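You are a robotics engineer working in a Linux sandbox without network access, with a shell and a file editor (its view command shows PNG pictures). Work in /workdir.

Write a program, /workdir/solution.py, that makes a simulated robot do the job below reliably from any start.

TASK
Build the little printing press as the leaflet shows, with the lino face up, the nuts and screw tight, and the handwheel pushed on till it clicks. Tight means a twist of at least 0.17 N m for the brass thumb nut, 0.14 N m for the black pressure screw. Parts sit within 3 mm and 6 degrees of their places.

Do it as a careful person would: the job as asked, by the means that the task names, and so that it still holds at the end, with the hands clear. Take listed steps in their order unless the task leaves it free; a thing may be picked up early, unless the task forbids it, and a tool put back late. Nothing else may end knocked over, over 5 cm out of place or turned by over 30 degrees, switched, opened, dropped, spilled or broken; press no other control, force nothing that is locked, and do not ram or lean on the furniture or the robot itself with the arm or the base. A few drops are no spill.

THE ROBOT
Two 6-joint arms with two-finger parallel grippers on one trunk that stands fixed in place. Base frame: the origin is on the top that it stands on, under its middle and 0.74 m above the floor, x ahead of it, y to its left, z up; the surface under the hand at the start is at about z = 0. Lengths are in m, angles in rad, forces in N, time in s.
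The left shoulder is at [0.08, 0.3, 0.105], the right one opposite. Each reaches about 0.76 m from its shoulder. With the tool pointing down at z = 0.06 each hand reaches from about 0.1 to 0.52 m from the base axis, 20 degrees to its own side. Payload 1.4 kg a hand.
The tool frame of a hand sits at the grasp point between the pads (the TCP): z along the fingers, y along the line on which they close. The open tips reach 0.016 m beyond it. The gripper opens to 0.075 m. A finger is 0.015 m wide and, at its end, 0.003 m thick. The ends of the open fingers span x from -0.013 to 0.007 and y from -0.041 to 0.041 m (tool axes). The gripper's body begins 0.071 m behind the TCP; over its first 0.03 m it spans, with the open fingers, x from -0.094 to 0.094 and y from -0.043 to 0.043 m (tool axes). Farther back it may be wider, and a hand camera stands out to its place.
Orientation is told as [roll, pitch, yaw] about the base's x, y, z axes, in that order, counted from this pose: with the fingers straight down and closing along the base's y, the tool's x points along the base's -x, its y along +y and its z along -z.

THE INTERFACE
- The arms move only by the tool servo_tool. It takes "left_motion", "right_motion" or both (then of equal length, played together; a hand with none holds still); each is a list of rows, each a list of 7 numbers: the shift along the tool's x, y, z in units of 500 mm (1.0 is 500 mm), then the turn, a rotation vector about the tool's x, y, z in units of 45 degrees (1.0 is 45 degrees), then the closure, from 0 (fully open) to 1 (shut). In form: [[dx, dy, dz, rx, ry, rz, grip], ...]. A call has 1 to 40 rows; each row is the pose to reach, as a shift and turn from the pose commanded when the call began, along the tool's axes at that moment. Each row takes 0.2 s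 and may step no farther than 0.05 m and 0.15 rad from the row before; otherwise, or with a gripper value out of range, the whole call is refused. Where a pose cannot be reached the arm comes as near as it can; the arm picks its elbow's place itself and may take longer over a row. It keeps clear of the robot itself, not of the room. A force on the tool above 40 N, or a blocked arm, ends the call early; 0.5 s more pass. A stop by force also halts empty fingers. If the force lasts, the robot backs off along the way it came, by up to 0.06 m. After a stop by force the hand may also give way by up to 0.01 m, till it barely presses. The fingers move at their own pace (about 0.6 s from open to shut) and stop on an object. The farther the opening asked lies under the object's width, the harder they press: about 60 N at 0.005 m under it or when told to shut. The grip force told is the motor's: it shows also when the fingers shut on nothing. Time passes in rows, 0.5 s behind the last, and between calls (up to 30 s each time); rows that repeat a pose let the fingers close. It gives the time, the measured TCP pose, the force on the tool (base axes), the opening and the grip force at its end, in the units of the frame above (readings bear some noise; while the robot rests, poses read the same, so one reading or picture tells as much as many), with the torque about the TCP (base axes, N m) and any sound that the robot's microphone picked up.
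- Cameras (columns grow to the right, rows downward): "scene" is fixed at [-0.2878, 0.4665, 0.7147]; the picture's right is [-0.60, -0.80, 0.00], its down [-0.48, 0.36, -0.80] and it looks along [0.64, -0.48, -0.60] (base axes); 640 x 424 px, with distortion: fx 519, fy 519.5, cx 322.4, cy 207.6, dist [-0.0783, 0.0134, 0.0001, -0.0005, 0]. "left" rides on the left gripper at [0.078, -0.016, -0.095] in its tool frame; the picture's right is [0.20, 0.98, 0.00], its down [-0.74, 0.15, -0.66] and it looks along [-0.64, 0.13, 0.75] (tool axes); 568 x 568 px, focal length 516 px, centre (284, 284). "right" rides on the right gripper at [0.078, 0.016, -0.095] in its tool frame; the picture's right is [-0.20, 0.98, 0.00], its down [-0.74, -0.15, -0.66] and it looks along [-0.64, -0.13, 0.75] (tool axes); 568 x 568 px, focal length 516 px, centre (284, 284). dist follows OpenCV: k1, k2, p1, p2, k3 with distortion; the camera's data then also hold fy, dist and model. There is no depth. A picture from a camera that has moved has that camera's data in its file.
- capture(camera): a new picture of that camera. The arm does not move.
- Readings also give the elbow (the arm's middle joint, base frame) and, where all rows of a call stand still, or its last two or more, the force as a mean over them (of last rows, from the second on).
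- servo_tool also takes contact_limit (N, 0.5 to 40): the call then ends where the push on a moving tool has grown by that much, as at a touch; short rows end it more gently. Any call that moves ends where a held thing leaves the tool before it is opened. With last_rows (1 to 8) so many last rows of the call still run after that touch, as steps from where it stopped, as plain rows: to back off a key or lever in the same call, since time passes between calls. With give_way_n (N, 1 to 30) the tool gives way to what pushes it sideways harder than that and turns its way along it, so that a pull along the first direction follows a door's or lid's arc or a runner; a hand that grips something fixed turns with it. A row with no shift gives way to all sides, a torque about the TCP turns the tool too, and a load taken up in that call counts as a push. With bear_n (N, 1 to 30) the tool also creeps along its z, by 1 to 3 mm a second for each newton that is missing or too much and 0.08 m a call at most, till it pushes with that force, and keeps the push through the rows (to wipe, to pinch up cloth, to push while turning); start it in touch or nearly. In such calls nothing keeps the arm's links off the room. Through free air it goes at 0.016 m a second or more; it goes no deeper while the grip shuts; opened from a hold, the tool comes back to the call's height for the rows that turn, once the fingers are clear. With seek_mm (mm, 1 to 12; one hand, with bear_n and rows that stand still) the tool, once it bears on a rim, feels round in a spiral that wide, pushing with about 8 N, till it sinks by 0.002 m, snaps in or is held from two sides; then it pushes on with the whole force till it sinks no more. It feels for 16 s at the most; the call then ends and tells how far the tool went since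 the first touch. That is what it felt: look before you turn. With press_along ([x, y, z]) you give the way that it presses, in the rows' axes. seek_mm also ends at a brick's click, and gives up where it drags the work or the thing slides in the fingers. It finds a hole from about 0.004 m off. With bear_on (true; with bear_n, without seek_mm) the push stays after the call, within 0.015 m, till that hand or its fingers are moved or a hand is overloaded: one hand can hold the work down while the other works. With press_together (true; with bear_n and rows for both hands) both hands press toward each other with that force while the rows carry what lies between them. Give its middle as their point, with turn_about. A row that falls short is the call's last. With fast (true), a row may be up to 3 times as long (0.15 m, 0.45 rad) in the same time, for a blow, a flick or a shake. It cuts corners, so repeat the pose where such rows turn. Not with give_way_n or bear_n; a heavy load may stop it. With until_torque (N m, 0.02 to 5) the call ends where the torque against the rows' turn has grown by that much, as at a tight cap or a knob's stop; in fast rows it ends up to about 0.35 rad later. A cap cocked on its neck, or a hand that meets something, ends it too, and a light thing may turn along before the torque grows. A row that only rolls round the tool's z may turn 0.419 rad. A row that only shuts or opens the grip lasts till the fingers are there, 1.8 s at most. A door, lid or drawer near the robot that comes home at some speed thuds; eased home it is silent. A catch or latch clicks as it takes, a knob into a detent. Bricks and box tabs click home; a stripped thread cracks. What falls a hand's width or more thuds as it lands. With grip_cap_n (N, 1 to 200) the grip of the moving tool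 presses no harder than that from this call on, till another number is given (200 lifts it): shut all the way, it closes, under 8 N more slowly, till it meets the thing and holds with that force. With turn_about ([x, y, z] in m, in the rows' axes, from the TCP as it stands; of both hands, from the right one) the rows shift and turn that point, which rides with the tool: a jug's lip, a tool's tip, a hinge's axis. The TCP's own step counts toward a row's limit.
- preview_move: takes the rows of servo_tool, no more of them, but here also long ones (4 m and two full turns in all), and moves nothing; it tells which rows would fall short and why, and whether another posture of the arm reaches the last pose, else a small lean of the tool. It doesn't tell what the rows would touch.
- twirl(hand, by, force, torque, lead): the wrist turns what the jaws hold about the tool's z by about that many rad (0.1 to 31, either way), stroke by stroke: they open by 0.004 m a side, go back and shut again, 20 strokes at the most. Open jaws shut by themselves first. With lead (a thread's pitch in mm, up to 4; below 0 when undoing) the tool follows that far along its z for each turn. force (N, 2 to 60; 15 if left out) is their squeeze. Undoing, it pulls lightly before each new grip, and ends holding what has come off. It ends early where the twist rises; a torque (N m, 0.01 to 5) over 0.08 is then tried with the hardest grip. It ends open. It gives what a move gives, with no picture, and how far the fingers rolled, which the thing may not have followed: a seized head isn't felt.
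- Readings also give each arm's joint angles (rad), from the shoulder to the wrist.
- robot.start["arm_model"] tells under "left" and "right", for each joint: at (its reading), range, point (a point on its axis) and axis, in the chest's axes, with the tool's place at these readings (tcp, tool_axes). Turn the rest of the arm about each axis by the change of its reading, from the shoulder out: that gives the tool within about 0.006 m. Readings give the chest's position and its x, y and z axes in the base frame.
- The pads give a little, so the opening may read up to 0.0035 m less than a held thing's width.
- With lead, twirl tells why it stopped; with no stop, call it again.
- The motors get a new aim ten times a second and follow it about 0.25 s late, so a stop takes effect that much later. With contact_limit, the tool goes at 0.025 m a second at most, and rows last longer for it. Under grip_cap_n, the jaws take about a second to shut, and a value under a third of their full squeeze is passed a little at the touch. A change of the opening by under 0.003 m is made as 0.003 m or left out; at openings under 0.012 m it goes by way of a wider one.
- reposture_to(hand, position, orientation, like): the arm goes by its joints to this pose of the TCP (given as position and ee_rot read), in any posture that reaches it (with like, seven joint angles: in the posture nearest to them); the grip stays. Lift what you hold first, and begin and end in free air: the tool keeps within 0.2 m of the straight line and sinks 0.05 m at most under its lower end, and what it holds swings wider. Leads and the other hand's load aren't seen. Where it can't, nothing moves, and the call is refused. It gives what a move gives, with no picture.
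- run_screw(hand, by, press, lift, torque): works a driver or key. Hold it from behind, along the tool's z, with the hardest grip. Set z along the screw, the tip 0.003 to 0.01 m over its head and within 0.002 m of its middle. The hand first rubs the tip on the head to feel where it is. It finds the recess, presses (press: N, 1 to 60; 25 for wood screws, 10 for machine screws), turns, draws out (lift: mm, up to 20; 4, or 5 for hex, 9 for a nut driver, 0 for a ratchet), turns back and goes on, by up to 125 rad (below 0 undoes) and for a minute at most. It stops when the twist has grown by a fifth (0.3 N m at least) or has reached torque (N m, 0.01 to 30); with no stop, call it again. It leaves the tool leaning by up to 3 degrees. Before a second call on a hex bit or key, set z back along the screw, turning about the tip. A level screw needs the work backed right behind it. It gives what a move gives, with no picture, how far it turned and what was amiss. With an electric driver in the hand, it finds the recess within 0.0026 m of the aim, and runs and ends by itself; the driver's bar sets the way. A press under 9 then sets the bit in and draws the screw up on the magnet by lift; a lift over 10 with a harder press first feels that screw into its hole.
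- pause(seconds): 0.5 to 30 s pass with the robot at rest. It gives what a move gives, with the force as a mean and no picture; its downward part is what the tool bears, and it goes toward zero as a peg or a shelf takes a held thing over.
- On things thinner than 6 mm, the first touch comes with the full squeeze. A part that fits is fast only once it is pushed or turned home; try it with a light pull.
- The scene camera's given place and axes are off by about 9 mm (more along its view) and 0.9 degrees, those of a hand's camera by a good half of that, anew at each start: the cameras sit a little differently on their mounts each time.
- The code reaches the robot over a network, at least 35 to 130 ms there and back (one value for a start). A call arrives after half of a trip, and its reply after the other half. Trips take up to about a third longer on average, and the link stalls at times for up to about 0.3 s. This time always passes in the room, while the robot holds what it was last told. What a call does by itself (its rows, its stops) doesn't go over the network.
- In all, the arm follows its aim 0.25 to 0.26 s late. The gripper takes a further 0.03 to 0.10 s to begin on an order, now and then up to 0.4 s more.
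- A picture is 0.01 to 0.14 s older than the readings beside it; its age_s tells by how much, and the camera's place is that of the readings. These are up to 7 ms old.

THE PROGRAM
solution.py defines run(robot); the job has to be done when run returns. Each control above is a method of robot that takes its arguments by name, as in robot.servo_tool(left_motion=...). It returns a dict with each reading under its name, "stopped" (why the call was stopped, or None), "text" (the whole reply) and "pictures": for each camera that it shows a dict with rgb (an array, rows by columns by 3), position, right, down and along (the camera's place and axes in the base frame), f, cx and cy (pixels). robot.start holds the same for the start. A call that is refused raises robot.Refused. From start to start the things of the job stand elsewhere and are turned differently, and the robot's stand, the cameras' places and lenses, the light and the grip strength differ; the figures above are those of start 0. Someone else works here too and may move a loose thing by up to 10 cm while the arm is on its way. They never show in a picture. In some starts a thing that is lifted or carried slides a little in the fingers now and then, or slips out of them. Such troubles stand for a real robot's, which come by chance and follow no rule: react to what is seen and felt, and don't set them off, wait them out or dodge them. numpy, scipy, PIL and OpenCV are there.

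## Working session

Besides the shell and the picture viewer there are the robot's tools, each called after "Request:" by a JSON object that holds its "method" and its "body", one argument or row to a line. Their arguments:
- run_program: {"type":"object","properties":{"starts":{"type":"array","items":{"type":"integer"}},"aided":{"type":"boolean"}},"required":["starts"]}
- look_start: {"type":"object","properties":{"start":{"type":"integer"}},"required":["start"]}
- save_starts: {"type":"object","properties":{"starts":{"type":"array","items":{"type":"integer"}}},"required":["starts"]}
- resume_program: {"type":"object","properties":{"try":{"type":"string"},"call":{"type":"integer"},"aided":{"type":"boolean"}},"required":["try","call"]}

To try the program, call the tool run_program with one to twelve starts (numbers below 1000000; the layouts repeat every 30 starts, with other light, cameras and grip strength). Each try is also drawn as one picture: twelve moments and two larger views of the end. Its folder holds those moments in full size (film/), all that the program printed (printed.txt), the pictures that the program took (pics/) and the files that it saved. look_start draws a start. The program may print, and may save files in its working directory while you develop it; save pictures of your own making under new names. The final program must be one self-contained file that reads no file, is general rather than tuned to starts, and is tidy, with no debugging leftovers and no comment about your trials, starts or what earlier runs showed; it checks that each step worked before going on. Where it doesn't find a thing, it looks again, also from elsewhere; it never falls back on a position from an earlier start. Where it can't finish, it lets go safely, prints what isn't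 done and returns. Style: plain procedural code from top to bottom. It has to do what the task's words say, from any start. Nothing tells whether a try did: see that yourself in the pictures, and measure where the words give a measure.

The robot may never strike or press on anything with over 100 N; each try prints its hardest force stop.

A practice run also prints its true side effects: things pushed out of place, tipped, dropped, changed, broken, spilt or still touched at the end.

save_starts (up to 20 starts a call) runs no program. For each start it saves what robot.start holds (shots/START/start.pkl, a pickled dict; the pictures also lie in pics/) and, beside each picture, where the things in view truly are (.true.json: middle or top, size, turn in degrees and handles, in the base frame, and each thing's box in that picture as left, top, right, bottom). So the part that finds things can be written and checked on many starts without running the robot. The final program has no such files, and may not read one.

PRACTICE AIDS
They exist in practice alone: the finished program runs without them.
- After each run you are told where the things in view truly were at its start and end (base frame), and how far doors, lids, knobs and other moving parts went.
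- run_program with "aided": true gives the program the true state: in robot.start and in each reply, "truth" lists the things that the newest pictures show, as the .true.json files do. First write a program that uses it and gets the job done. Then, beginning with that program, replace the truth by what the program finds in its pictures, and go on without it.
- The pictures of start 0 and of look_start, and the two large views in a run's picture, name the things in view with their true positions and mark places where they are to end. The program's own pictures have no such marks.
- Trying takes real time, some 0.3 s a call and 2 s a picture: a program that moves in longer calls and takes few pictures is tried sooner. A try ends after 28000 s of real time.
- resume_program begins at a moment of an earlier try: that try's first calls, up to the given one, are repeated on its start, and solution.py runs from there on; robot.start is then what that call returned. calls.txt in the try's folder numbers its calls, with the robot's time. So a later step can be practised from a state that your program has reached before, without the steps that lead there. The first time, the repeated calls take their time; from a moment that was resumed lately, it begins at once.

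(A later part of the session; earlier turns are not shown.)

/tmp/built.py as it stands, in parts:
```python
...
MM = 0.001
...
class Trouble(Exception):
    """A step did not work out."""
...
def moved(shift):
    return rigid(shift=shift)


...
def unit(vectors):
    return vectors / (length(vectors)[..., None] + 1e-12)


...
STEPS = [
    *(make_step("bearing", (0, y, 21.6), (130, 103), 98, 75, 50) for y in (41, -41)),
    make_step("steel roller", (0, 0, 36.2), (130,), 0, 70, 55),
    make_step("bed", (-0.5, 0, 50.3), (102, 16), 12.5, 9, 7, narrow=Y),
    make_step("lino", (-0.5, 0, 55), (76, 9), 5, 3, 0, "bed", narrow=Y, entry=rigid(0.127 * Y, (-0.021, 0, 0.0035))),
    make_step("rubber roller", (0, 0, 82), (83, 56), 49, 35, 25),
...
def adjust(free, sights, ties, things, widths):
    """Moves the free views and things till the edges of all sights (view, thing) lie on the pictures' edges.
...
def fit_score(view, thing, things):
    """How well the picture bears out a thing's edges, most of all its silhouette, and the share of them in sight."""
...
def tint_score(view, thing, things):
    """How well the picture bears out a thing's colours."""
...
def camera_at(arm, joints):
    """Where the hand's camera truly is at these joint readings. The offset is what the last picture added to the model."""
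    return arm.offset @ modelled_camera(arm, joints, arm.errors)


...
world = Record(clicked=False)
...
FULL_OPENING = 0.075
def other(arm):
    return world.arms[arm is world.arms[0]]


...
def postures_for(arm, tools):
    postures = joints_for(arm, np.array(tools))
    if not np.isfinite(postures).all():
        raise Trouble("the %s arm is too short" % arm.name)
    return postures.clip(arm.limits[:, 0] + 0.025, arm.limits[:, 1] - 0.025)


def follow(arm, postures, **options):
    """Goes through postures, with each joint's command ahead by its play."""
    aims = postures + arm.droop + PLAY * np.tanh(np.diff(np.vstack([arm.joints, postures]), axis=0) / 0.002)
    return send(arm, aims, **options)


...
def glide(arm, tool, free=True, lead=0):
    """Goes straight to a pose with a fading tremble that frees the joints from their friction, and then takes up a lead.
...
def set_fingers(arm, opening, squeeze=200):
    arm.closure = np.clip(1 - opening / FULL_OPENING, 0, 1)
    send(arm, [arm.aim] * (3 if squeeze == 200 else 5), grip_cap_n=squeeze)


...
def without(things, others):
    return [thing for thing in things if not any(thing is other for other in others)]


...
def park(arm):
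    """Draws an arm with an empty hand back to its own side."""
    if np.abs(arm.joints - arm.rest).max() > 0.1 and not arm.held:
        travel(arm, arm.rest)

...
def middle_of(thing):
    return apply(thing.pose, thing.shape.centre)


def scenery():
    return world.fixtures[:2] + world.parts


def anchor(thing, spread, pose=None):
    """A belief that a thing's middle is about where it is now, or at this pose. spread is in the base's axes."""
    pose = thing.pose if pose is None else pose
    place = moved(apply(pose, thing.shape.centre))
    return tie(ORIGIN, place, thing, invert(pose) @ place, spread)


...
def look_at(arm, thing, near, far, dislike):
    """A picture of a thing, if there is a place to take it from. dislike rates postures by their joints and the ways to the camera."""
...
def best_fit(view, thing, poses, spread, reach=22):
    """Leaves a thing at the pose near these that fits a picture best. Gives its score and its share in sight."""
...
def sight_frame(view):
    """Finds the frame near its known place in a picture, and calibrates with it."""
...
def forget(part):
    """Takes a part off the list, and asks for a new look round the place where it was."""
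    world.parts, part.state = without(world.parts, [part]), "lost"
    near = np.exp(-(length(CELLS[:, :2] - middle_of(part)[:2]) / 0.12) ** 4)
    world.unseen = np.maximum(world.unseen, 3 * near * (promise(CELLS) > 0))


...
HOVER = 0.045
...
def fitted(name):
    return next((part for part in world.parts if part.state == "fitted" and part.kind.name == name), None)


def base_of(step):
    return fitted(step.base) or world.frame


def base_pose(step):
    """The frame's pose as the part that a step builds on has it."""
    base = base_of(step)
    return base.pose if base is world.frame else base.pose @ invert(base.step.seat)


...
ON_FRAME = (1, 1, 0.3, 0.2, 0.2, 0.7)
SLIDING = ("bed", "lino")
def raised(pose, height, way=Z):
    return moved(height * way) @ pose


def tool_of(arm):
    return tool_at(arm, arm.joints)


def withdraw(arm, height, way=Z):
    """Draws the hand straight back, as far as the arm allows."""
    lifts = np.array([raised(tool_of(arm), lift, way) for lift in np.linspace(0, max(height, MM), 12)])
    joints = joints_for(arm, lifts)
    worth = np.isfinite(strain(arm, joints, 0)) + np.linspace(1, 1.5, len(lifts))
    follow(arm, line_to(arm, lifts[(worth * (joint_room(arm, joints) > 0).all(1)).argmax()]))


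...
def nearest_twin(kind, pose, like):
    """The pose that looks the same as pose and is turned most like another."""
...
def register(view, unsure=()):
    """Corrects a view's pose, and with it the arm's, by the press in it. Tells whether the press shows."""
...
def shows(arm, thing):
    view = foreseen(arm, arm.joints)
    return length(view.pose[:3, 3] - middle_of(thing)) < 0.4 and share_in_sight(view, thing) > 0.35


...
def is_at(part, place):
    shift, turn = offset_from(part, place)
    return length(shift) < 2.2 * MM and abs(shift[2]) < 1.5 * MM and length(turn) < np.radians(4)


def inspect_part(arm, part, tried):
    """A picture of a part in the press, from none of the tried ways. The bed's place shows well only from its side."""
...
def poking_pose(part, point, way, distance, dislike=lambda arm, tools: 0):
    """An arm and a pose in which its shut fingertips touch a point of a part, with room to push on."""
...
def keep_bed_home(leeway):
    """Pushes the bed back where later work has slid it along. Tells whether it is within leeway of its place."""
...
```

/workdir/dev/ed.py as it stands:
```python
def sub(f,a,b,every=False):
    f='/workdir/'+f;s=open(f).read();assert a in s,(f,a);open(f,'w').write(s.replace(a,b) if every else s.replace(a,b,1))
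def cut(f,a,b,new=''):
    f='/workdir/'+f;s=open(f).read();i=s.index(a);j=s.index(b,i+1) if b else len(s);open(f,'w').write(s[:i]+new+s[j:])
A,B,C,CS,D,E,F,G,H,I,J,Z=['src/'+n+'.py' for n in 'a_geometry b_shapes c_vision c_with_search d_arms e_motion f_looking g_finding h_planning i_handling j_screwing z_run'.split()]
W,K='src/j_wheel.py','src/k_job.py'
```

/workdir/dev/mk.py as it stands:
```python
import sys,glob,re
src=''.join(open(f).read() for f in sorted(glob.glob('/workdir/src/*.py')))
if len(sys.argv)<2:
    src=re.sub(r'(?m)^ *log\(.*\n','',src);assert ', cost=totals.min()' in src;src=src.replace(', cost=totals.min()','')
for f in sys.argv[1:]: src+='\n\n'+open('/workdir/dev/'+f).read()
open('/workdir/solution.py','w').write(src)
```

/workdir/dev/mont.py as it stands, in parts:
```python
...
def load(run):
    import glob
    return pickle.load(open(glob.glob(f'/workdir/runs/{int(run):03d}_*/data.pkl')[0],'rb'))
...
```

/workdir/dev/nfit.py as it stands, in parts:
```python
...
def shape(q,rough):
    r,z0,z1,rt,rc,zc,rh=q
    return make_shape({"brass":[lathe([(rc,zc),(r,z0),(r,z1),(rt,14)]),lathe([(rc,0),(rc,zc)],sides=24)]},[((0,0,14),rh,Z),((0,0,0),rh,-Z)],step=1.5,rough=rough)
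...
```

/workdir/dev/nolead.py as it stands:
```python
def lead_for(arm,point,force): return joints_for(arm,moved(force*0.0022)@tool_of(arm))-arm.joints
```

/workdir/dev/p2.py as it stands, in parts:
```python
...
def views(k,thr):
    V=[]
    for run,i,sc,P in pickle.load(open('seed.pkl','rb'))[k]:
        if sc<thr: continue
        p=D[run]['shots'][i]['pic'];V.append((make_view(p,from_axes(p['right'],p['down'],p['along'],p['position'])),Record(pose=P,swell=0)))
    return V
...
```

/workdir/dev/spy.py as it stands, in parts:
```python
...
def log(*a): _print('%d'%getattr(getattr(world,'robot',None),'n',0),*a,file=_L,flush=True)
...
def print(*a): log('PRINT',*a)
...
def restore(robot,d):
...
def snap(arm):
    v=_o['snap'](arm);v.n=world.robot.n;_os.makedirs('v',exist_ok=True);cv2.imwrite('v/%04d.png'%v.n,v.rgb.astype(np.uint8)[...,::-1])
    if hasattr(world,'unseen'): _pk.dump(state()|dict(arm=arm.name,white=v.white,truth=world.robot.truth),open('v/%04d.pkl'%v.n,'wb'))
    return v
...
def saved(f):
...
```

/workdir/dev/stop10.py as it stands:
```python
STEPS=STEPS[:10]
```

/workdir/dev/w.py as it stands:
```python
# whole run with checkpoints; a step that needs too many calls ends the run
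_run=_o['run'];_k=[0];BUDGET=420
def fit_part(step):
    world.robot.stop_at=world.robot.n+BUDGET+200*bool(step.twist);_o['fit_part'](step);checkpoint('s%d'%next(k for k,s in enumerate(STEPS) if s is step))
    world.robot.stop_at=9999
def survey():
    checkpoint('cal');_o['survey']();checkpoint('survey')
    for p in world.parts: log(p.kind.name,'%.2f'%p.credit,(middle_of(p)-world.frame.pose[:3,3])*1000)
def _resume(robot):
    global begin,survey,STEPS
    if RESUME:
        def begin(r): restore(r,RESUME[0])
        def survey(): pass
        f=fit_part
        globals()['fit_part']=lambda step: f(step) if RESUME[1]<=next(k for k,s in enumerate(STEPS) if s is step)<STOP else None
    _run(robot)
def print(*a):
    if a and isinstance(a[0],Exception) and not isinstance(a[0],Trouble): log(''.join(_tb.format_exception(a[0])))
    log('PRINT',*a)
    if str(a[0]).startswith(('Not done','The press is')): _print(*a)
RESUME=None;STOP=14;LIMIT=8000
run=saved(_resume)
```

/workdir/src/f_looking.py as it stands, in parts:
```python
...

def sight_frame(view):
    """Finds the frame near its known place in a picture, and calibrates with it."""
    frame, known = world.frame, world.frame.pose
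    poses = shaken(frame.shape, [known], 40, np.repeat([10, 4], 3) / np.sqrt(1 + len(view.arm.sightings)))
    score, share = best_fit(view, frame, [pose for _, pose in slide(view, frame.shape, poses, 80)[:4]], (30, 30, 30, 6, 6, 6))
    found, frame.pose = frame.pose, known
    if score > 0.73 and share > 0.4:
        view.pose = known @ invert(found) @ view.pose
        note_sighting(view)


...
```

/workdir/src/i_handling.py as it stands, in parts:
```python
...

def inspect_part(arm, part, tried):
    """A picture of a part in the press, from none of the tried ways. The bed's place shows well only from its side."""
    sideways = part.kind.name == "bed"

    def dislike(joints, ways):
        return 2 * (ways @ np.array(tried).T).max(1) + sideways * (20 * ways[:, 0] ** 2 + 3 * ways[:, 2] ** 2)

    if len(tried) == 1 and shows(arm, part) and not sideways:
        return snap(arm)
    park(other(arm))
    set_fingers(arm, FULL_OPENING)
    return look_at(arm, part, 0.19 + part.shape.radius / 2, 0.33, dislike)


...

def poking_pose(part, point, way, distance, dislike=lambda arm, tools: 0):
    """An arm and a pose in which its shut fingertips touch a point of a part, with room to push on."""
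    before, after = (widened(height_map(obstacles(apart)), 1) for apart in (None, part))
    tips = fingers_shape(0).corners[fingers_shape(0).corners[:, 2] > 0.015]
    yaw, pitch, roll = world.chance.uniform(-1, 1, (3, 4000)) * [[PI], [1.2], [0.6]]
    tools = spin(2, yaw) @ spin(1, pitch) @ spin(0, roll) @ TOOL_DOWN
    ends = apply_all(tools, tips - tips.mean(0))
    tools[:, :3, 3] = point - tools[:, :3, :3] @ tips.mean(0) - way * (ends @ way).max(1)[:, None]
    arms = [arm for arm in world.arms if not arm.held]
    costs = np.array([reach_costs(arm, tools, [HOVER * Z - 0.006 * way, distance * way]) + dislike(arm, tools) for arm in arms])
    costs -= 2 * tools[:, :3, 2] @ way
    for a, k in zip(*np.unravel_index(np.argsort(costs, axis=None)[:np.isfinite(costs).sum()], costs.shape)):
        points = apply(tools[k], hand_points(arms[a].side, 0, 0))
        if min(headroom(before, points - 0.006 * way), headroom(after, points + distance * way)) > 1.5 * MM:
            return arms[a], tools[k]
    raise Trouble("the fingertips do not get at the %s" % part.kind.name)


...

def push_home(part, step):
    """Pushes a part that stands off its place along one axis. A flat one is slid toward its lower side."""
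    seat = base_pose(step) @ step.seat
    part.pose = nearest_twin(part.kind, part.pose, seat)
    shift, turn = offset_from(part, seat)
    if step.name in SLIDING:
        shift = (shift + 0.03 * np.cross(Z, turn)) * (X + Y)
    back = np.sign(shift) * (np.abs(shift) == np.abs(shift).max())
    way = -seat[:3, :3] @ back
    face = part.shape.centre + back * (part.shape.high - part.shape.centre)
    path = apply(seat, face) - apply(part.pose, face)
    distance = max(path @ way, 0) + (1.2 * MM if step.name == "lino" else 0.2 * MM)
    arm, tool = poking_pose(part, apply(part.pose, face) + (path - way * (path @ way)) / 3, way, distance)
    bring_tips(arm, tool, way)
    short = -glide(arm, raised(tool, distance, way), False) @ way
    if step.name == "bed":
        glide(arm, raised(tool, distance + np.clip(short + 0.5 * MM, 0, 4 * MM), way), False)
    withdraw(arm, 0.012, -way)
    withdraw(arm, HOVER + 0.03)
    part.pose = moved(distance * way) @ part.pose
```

```bash
cd /workdir; export OMP_NUM_THREADS=1 OPENBLAS_NUM_THREADS=1
cat > /tmp/e4.py <<'EOF'
import sys; sys.path.insert(0,'/workdir/dev')
from ed import *
cut(I,'def inspect_part(arm, part, tried):','def poking_pose(','''def look_into_press(arm, part, tried):
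    """A picture of a part in the press, from none of the tried ways. The bed's place shows well only from its side."""
    def dislike(joints, ways):
        return 2 * (ways @ np.array(tried).T).max(1) + (part.kind.name == "bed") * (20 * ways[:, 0] ** 2 + 3 * ways[:, 2] ** 2)

    set_fingers(arm, FULL_OPENING)
    return look_at(arm, part, 0.19 + part.shape.radius / 2, 0.33, dislike)


def fit_placed(part, step, views, guesses):
    """Finds a part in the last view, and fits it and its base to all views. Tells whether it shows.

    It is drawn toward the first guess, unless that spoils the fit."""
    view, before, things = views[-1], part.pose, without([part, base_of(step)], [world.frame])
    free_score, share = best_fit(view, part, guesses, (2, 2, 4, 2, 2, 2)) if register(view, SLIDING) else (0, 0)
    if free_score > 0.7 and share > 0.25:
        known, play = [thing.pose for thing in things], np.array([10 if step.name == "bed" else 0.5] + [0.5] * 5)
        for slack in (1, 8):
            for thing, pose in zip(things, known):
                thing.pose = pose
            beliefs = [anchor(part, slack * play, nearest_twin(part.kind, guesses[0], part.pose))]
            beliefs += [anchor(base, ON_FRAME) for base in things[1:]]
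            adjust(things, list(itertools.product(views, things)), beliefs, scenery(), (5, 4, 3, 2, 1.5, 1, 1))
            score = fit_score(view, part, scenery())[0]
            if score > free_score - 0.15:
                break
        if score > 0.5 and score + 0.4 * tint_score(view, part, scenery()) > 0.7:
            part.pose = nearest_twin(part.kind, part.pose, guesses[0])
            return True
    part.pose = before
    return False


def check_place(part, step, place):
    """Looks at a part and its base, and once more from elsewhere if the part seems off. Tells whether it is at a place."""
    guesses = [base_pose(step) @ place, nearest_twin(part.kind, part.pose, base_pose(step) @ place)]
    part.pose, tried, views = guesses[0], [np.zeros(3)], []
    for attempt, arm in enumerate(sorted(world.arms, key=lambda arm: (not shows(arm, part), -arm.opening)) * 2):
        if attempt == 0 and shows(arm, part) and step.name != "bed":
            view = snap(arm)
        else:
            park(other(arm))
            view = look_into_press(arm, part, tried)
        tried.append(unit(camera_at(arm, arm.joints)[:3, 3] - middle_of(part)))
        if view and fit_placed(part, step, views + [view], guesses):
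            views.append(view)
            if is_at(part, base_pose(step) @ place) or len(views) > 1:
                break
    if not views:
        if part.state != "fitted":
            forget(part)
        raise Trouble("the %s is not seen in its place" % part.kind.name)
    return is_at(part, base_pose(step) @ place)


''')
sub(I,'''def push_home(part, step):''','''def creep_home(arm, tool, way, part, step):
    """Creeps on with the fingertips past a pose till the other hand's camera sees a part come to its place."""
    seat, lead = base_pose(step) @ step.seat, -4 * MM
    farthest = (seat - part.pose)[:3, 3] @ way + 8 * MM
    view = look_into_press(other(arm), part, [np.zeros(3)])
    while view and lead < farthest and fit_placed(part, step, [view], [seat, part.pose]):
        short = (seat - part.pose)[:3, 3] @ way
        log('creep %.1f short %.1f'%(lead*1000,short*1000),(tool_of(arm)-tool)[:3,3]*1000)
        if short < 0.4 * MM:
            break
        lead += np.clip(0.6 * short, 0.7 * MM, 3 * MM)
        follow(arm, postures_for(arm, [raised(tool, lead, way)]))
        view = snap(other(arm))


def push_home(part, step):''')
sub(I,'''    short = -glide(arm, raised(tool, distance, way), False) @ way
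    if step.name == "bed":
        glide(arm, raised(tool, distance + np.clip(short + 0.5 * MM, 0, 4 * MM), way), False)
    withdraw(arm, 0.012, -way)
    withdraw(arm, HOVER + 0.03)
    part.pose = moved(distance * way) @ part.pose''','''    if step.name == "bed":
        creep_home(arm, tool, way, part, step)
    else:
        glide(arm, raised(tool, distance, way), False)
        part.pose = moved(distance * way) @ part.pose
    withdraw(arm, 0.012, -way)
    withdraw(arm, HOVER + 0.03)''')
EOF
python /tmp/e4.py
cat > dev/w5.py <<'EOF'
def _t(robot):
    restore(robot,'/workdir/runs/034_start100/v/0360.pkl');robot.stop_at=360+330
    world.reading=next(r for _,_,r in _pk.load(open('/workdir/runs/034_start100/calls.pkl','rb'))[360-277::-1] if 'time' in r)
    part=next(p for p in world.parts if p.state=='set');part.state,part.step='fitted',STEPS[4]
    bed=fitted('bed');seat=bed.step.seat
    for dx in (4,0,-2,0):
        bed.step.seat=moved(dx*MM*X)@seat;log('GOAL',dx);log('KEPT',keep_bed_home(1.5*MM))
run=saved(_t)
EOF
python dev/mk.py spy.py w.py w5.py; head -3 runs/034_start100/calls.txt | cut -c1-100; tail -2 runs/034_start100/calls.txt | cut -c1-100
```

```text
1 4.6 s servo_tool
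2 9.7 s servo_tool
3 9.8 s capture
447 1175.8 s servo_tool
448 1175.9 s capture
```

Request:
{"method": "resume_program", "body": {
  "try": "034_start100",
  "call": 360,
  "aided": true
}}

```text
start 100: the program ran to its end; ended at 1104 s after 85 calls; force stops 0; side effects: none; picture: runs/035_start100/film.png
truly, at the start (base frame, m): bronze fork bearing middle [0.167, -0.119, 0.024], turned -138.0 degrees; black pressure block middle [0.287, 0.077, 0.014], turned -80.0 degrees; bronze fork bearing middle [0.21, 0.219, 0.024], turned -20.0 degrees; black pressure block middle [0.278, -0.047, 0.014], turned -102.0 degrees; steel roller middle [0.21, -0.337, 0.026], turned 149.0 degrees; press bed middle [0.34, 0.17, 0.021], turned -90.0 degrees; lino block middle [0.165, 0.023, 0.013], turned 32.0 degrees; black rubber roller middle [0.3, -0.325, 0.026], turned -179.0 degrees; steel yoke middle [0.35, 0.035, 0.021], turned -90.0 degrees; green bridge plate middle [0.466, -0.375, 0.015], turned 151.0 degrees; brass thumb nut middle [0.461, -0.521, 0.007], turned 121.0 degrees; brass thumb nut middle [0.409, -0.482, 0.013], turned 42.0 degrees; black pressure screw middle [0.443, 0.048, 0.021], turned -107.0 degrees; red handwheel middle [0.276, -0.442, 0.034], turned -180.0 degrees; press frame middle [0.33, -0.13, 0.079], turned -90.0 degrees; press parts board middle [0.31, -0.13, 0.015], turned -90.0 degrees
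truly, at the end (base frame, m): bronze fork bearing middle [0.33, -0.089, 0.046], turned 90.0 degrees; bronze fork bearing middle [0.33, -0.171, 0.046], turned -90.0 degrees; black pressure block middle [0.278, -0.047, 0.014], turned -102.0 degrees; steel roller middle [0.33, -0.142, 0.042], turned 0.0 degrees; press bed middle [0.329, -0.13, 0.061], turned -90.0 degrees; lino block middle [0.329, -0.129, 0.068], turned 90.0 degrees; black rubber roller middle [0.3, -0.325, 0.026], turned 177.0 degrees; steel yoke middle [0.35, 0.035, 0.021], turned -90.0 degrees; green bridge plate middle [0.466, -0.375, 0.015], turned 151.0 degrees; brass thumb nut middle [0.461, -0.521, 0.007], turned 121.0 degrees; brass thumb nut middle [0.409, -0.482, 0.013], turned 42.0 degrees; black pressure screw middle [0.443, 0.048, 0.021], turned -103.0 degrees; red handwheel middle [0.276, -0.442, 0.034], turned -180.0 degrees; press frame middle [0.33, -0.13, 0.079], turned -90.0 degrees; press parts board middle [0.31, -0.13, 0.015], turned -90.0 degrees; press leaflet middle [0.585, -0.08, 0.133], turned -90.0 degrees
real 194 s cpu 24 s calls 445
```

```bash
cd /workdir/dev; W=140 ./lg 035:100 360 600 "PRINT|STOPPED|seat|poke|GOAL|KEPT|creep" | cut -c1-120; python - <<'EOF'
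import pickle,numpy as np
C=pickle.load(open('/workdir/runs/035_start100/calls.pkl','rb'));last={}
for n,(name,kw,res) in enumerate(C,361):
    for t in res.get('truth') or []:
        if t['name'] in('press bed','press frame'):
            c=(np.array(t['centre'])*1000).round().tolist()
            if c!=last.get(t['name']): print(n,t['name'][6:],c[:2],end=' | ');last[t['name']]=c
EOF
```

```text
360 GOAL 4
373 seat bed False 0.82/0.53/0.68 [-0.7 -0.2 50.5 -0.4 0 0.2] 
373 poke right 4.428882510328163 [-91.7 -2.4 64.6] [0.8 0.1 -0.5]
386 creep -4.0 short 4.4 [-5.6 -0.2 0.2]
388 creep -1.4 short 4.2 [-1.3 -0.2 -0]
390 creep 1.1 short 3.1 [1.1 -0.6 0.5]
392 creep 3.0 short 1.2 [2.9 0.2 0.6]
394 creep 3.7 short 0.2 [4.1 0.8 0.8]
400 seat bed True 0.76/0.45/0.92 [4 -0.5 50.7 -0.1 0.5 -0.1] 
400 KEPT True
400 GOAL 0
408 seat bed False 0.91/0.45/0.92 [3.5 -0.4 50.6 -0 0.4 -0] 
408 poke left 4.240114491235942 [86.6 11 66.2] [-0.2 -0.7 -0.6]
420 creep -4.0 short 3.9 [6.1 -0.8 -0.4]
422 creep -1.7 short 3.9 [1.9 -0.6 -4.1]
424 creep 0.7 short 3.9 [0.4 -1.2 -2.9]
426 creep 3.0 short 3.7 [-0.6 -0.9 -2.7]
428 creep 5.2 short 2.7 [-1.9 -0.7 -2.3]
430 creep 6.8 short 0.6 [-4.1 0.2 -2.4]
432 creep 7.5 short -0.4 [-5.1 0.7 -2.1]
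439 seat bed True 0.91/0.43/0.92 [-1.2 -0.1 50.6 0.6 0 -0] 
439 KEPT True
439 GOAL -2
442 seat bed True 0.92/0.46/0.92 [-1.2 -0.2 50.5 0.5 0.1 -0] 
442 KEPT True
442 GOAL 0
445 seat bed True 0.79/0.46/0.91 [-1.2 -0.1 51 0.4 0.5 -0] 
445 KEPT True
361 bed [329.0, -130.0] | 361 frame [330.0, -130.0] | 389 bed [330.0, -130.0] | 391 bed [332.0, -130.0] | 393 bed [333.0, -130.0] | 427 bed [332.0, -130.0] | 429 bed [330.0, -130.0] | 431 bed [329.0, -130.0] | 
```

```bash
cd /workdir; export OMP_NUM_THREADS=1 OPENBLAS_NUM_THREADS=1; rm -rf /tmp/src_035; cp -r src /tmp/src_035; mkdir -p /tmp/w; cd /tmp/w; /usr/bin/time -v python /workdir/dev/fake.py 9 spy.py w.py stop10.py nolead.py 2>&1 | grep -v "^\s" | tail -5 | cut -c1-200;  python - <<'EOF'
import subprocess,resource,sys
EOF
tail -3 log.txt | cut -c1-200; grep -c . log.txt; grep PRINT log.txt | head
```

```text
bash: line 881: /usr/bin/time: No such file or directory
791 examine nut 0.00 0.54/0.66/0.34 [-65.2  28.   17.1   0.2 -91.4  -1.2]
791 examine nut 0.00 0.24/0.76/0.40 [-73.8 -15.7  15.6  -0.  -91.5  -0.8]
791 examine nut 0.00 0.69/0.26/0.02 [-71.8  55.4  -9.3 -39.8 -38.3 -83.4]
403
548 PRINT the fingers did not close well on the nut
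564 PRINT the nut is not seen in its place
721 PRINT the fingers did not close well on the nut
736 PRINT the nut is not seen in its place
782 PRINT no nut was found
```

```bash
cd /tmp/w; grep -a "^\(2[0-9][0-9]\|30[0-3]\) " log.txt | grep -a "seat\|poke\|sunk\|PRINT" | cut -c1-130; grep -n -i "lino\|push" /workdir/dev/fake.py /workdir/dev/nolead.py /workdir/dev/stop10.py | cut -c1-260
```

```text
202 seat bed True 0.85/0.59/1.00 [-0.5  0.  50.4  0.  -0.   0. ] 
230 sunk [ 0.  -0.1  0.3]
234 seat lino True 0.82/0.67/0.80 [-21.5  -0.1  58.7   0.1   7.3   0. ] [-0.  -0.1  0.2]
234 poke left 21.107378863426362 [-63.    3.1  77. ] [ 0.8 -0.2 -0.6]
259 seat lino False 0.91/0.58/0.88 [-21.   -0.   59.1  -0.1   5.7  -0.3] [-0.   0.   0.1]
259 poke left 20.90557710433333 [-62.1   1.8  78.2] [ 0.7 -0.1 -0.7]
275 seat lino False 0.59/0.55/0.44 [-6.2 -0.5 55.  -3.3  7.8  1. ] [-0.   0.   0.1]
275 poke left 5.647246556418014 [-43.9  -1.3  77.6] [ 0.6  0.  -0.8]
303 seat lino False 0.72/0.68/0.89 [-10.5  11.4  52.5   2.5   9.2   4.4] [-0.  -0.1  0.1]
303 PRINT the lino does not sit in its place
/workdir/dev/fake.py:4:NAMES={'bronze fork bearing':'bearing','black pressure block':'block','steel roller':'steel roller','black rubber roller':'rubber roller','press bed':'bed','lino block':'lino','steel yoke':'yoke','green bridge plate':'bridge','brass thum
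/workdir/dev/fake.py:20:    for n,at in dict(block=(.12,.07,0),lino=(-.2,.15,-.006),screw=(.1,.25,0),bearing=(-.2,.08,-.006),bridge=(.085,-.1,0),nut=(.05,-.34,0)).items():
/workdir/dev/fake.py:79:                        if length(np.cross(e,ax))<0.003+0.003*(kind=='lino') and abs(e@ax)<0.06 and (angle_between(d[:3,:3]@p.kind.axis,p.kind.axis) if p.kind.round else length(twist(d)[3:]))<0.16: p.pose=s.F@seat;return
```

```bash
cd /workdir; export OMP_NUM_THREADS=1 OPENBLAS_NUM_THREADS=1; cat > /tmp/e5.py <<'EOF'
import sys; sys.path.insert(0,'/workdir/dev')
from ed import *
sub(I,'''        glide(arm, raised(tool, distance, way), False)
        part.pose = moved(distance * way) @ part.pose
''','''        glide(arm, raised(tool, distance, way), False)
''')
EOF
python /tmp/e5.py; cat dev/nolead.py dev/stop10.py; sed -n 8,16p dev/fake.py | cut -c1-250; sed -n 72,82p dev/fake.py | cut -c1-220
```

```text
def lead_for(arm,point,force): return joints_for(arm,moved(force*0.0022)@tool_of(arm))-arm.joints
STEPS=STEPS[:10]
    k=KINDS[NAMES[t['name']]];y=np.radians(t['yaw']);R=rigid(Z*(y+PI/2));n=k.name
    if n in('steel roller','rubber roller','handwheel'): R=np.eye(4)
    elif t['tilt']>3: R=R@rigid(X*np.radians(t['tilt']))
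    if n=='bearing' and t['tilt']>60 and t['centre'][2]>0.0175-0.006*(t['centre'][0]<0.16): R=rigid(Z*y)@rigid(Y*PI/2)
    P=moved(t['centre'])@R@moved(-k.shape.centre)
    return k,P
def true_things(s):
    F,T=layout(s);F=moved([F[0],F[1],0.006]);P=[]
    for t in T:
        T=tool_at(a,a.joints)
        if a.held and want>a.opening+0.001:
            p,a.held=a.held,None;a.opening=want
            for kind,seat in s.seats:
                if kind==p.kind.name:
                    for tw in p.kind.twins:
                        d=invert(s.F@seat)@p.pose@tw;e=apply(d,p.shape.centre)-p.shape.centre;ax=Y if kind=='handwheel' else Z
                        if length(np.cross(e,ax))<0.003+0.003*(kind=='lino') and abs(e@ax)<0.06 and (angle_between(d[:3,:3]@p.kind.axis,p.kind.axis) if p.kind.round else length(twist(d)[3:]))<0.16: p.pose=s.F@seat;return
            up=max([u for v in p.kind.ups for u in(v,-v)],key=lambda u:(p.pose[:3,:3]@u)[2]) if not p.kind.round else min([p.kind.axis,-p.kind.axis,unit(p.pose[2,:3]-p.kind.axis*(p.pose[2,:3]@p.kind.axis))],key=lambda u:
            c=apply(p.pose,p.shape.centre);w=p.pose[:3,:3]@up;p.pose=turned_about(c,unit(np.cross(w,Z))*angle_between(w,Z))@p.pose
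            l=c-s.F[:3,3];dz=(0.006 if -.17<l[0]<.13 and abs(l[1])<.38 else 0)-apply(p.pose,p.shape.corners)[:,2].min();p.pose=moved(dz*Z)@p.pose;print('  (put %s down, drop %.0f)'%(p.kind.name,-dz*1000));return
```

```bash
cd /workdir; export OMP_NUM_THREADS=1 OPENBLAS_NUM_THREADS=1; grep -n "s.things\|s.P\b\|s.parts" dev/fake.py | head -4 | cut -c1-200
```

```text
47:        F,s.parts=true_things(n);s.fix=[Record(shape=KINDS['frame'].shape,pose=F,kind=KINDS['frame']),Record(shape=BOARD,pose=F,kind=Record(name='board'))];s.F=F;s.seats=[]
61:        s.last=render(camera_at(a,a.joints),s.fix+s.parts+hands)
66:        for t in s.fix+s.parts:
85:            for p in s.parts:
```

```bash
cd /workdir; export OMP_NUM_THREADS=1 OPENBLAS_NUM_THREADS=1; cat > /tmp/e6.py <<'EOF'
import sys; sys.path.insert(0,'/workdir/dev')
from ed import *
sub(F,'''            views.append(view)
            sight_frame(view)
''','''            sight_frame(view)
            view.maps.clear()
            views.append(view)
''')
EOF
python /tmp/e6.py; cd /tmp/w; cat /workdir/dev/stop3.py; python /workdir/dev/fk.py 9 spy.py w.py stop3.py nolead.py | cut -c1-300; cd /workdir; python dev/mk.py spy.py w.py; rm -rf /tmp/src_036; cp -r src /tmp/src_036; du -sh runs; df -h /workdir | tail -1
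```

```text
STOP=3
Still running in the background as job /tmp/bash_jobs.1000/e17362c58e4c (pid 19788).
```

```bash
cd /tmp/w; tail -5 log.txt | cut -c1-160; tail -3 out.txt | cut -c1-200; grep -a "PRINT\|checkpoint" log.txt | cut -c1-70 | tr '\n' ';'; ps aux --sort=-rss | head -4 | cut -c1-150
```

```text
934 examine nut 0.00 0.00/0.00/0.00 [ 95.5 -42.5   3.4  -2.5 -45.  -17.4]
934 examine nut 0.00 0.69/0.30/0.23 [  0.5 -61.4  10.8  38.9 -82.6  38.2]
936 examine nut 0.00 0.63/0.61/0.43 [ 43.4 -45.5  26.4 -22.1 -91.4 -27. ]
942 examine nut 0.00 0.39/0.51/0.22 [110.9  -1.9   1.7  39.1 -82.7  36.9]
942 examine nut 0.00 0.16/0.80/0.19 [ 41.5  70.3   8.6  37.8 -31.   91.2]
32 checkpoint cal sim 0 real 22;74 checkpoint survey sim 0 real 89;111 checkpoint s0 sim 0 real 102;146 checkpoint s1 sim 0 real 111;177 checkpoint s2 sim 0 real 126;231 checkpoint s3 sim 0 real 144;293 checkpoint s4 sim 0 real 165;326 checkpoint s5 sim 0 real 181;356 checkpoint s6 sim 0 real 191;387 checkpoint s7 sim 0 real 199;417 checkpoint s8 sim 0 real 207;447 checkpoint s9 sim 0 real 219;534 PRINT the fingers did not close well on the nut;549 PRINT the nut is not seen in its place;642 PRINT the fingers did not close well on the nut;659 PRINT the nut is not seen in its place;717 PRINT no nut was found;768 PRINT no nut was found;824 PRINT no nut was found;877 PRINT no nut was found;932 PRINT no nut was found;USER       PID %CPU %MEM    VSZ   RSS TTY      STAT START   TIME COMMAND
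root         1  0.4  0.3  68216 16092 ?        S<Ll Jan01   9:29 /process_api --firecracker-init --addr 0.0.0.0:2024 --max-ws-buffer-size 32768 --bloc
```

```bash
kill -- -$(cat /tmp/bash_jobs.1000/e17362c58e4c/pid); sleep 1; pkill -f fake.py; cd /workdir; python dev/mk.py spy.py w.py; rm -rf /tmp/src_036; cp -r src /tmp/src_036; du -sh runs; df -h /workdir | tail -1; free -m | head -2
```

```text
19G	runs
/dev/vda        252G   23G   59G  28% /
               total        used        free      shared  buff/cache   available
Mem:            3984         399        3110          13         765        3585
```

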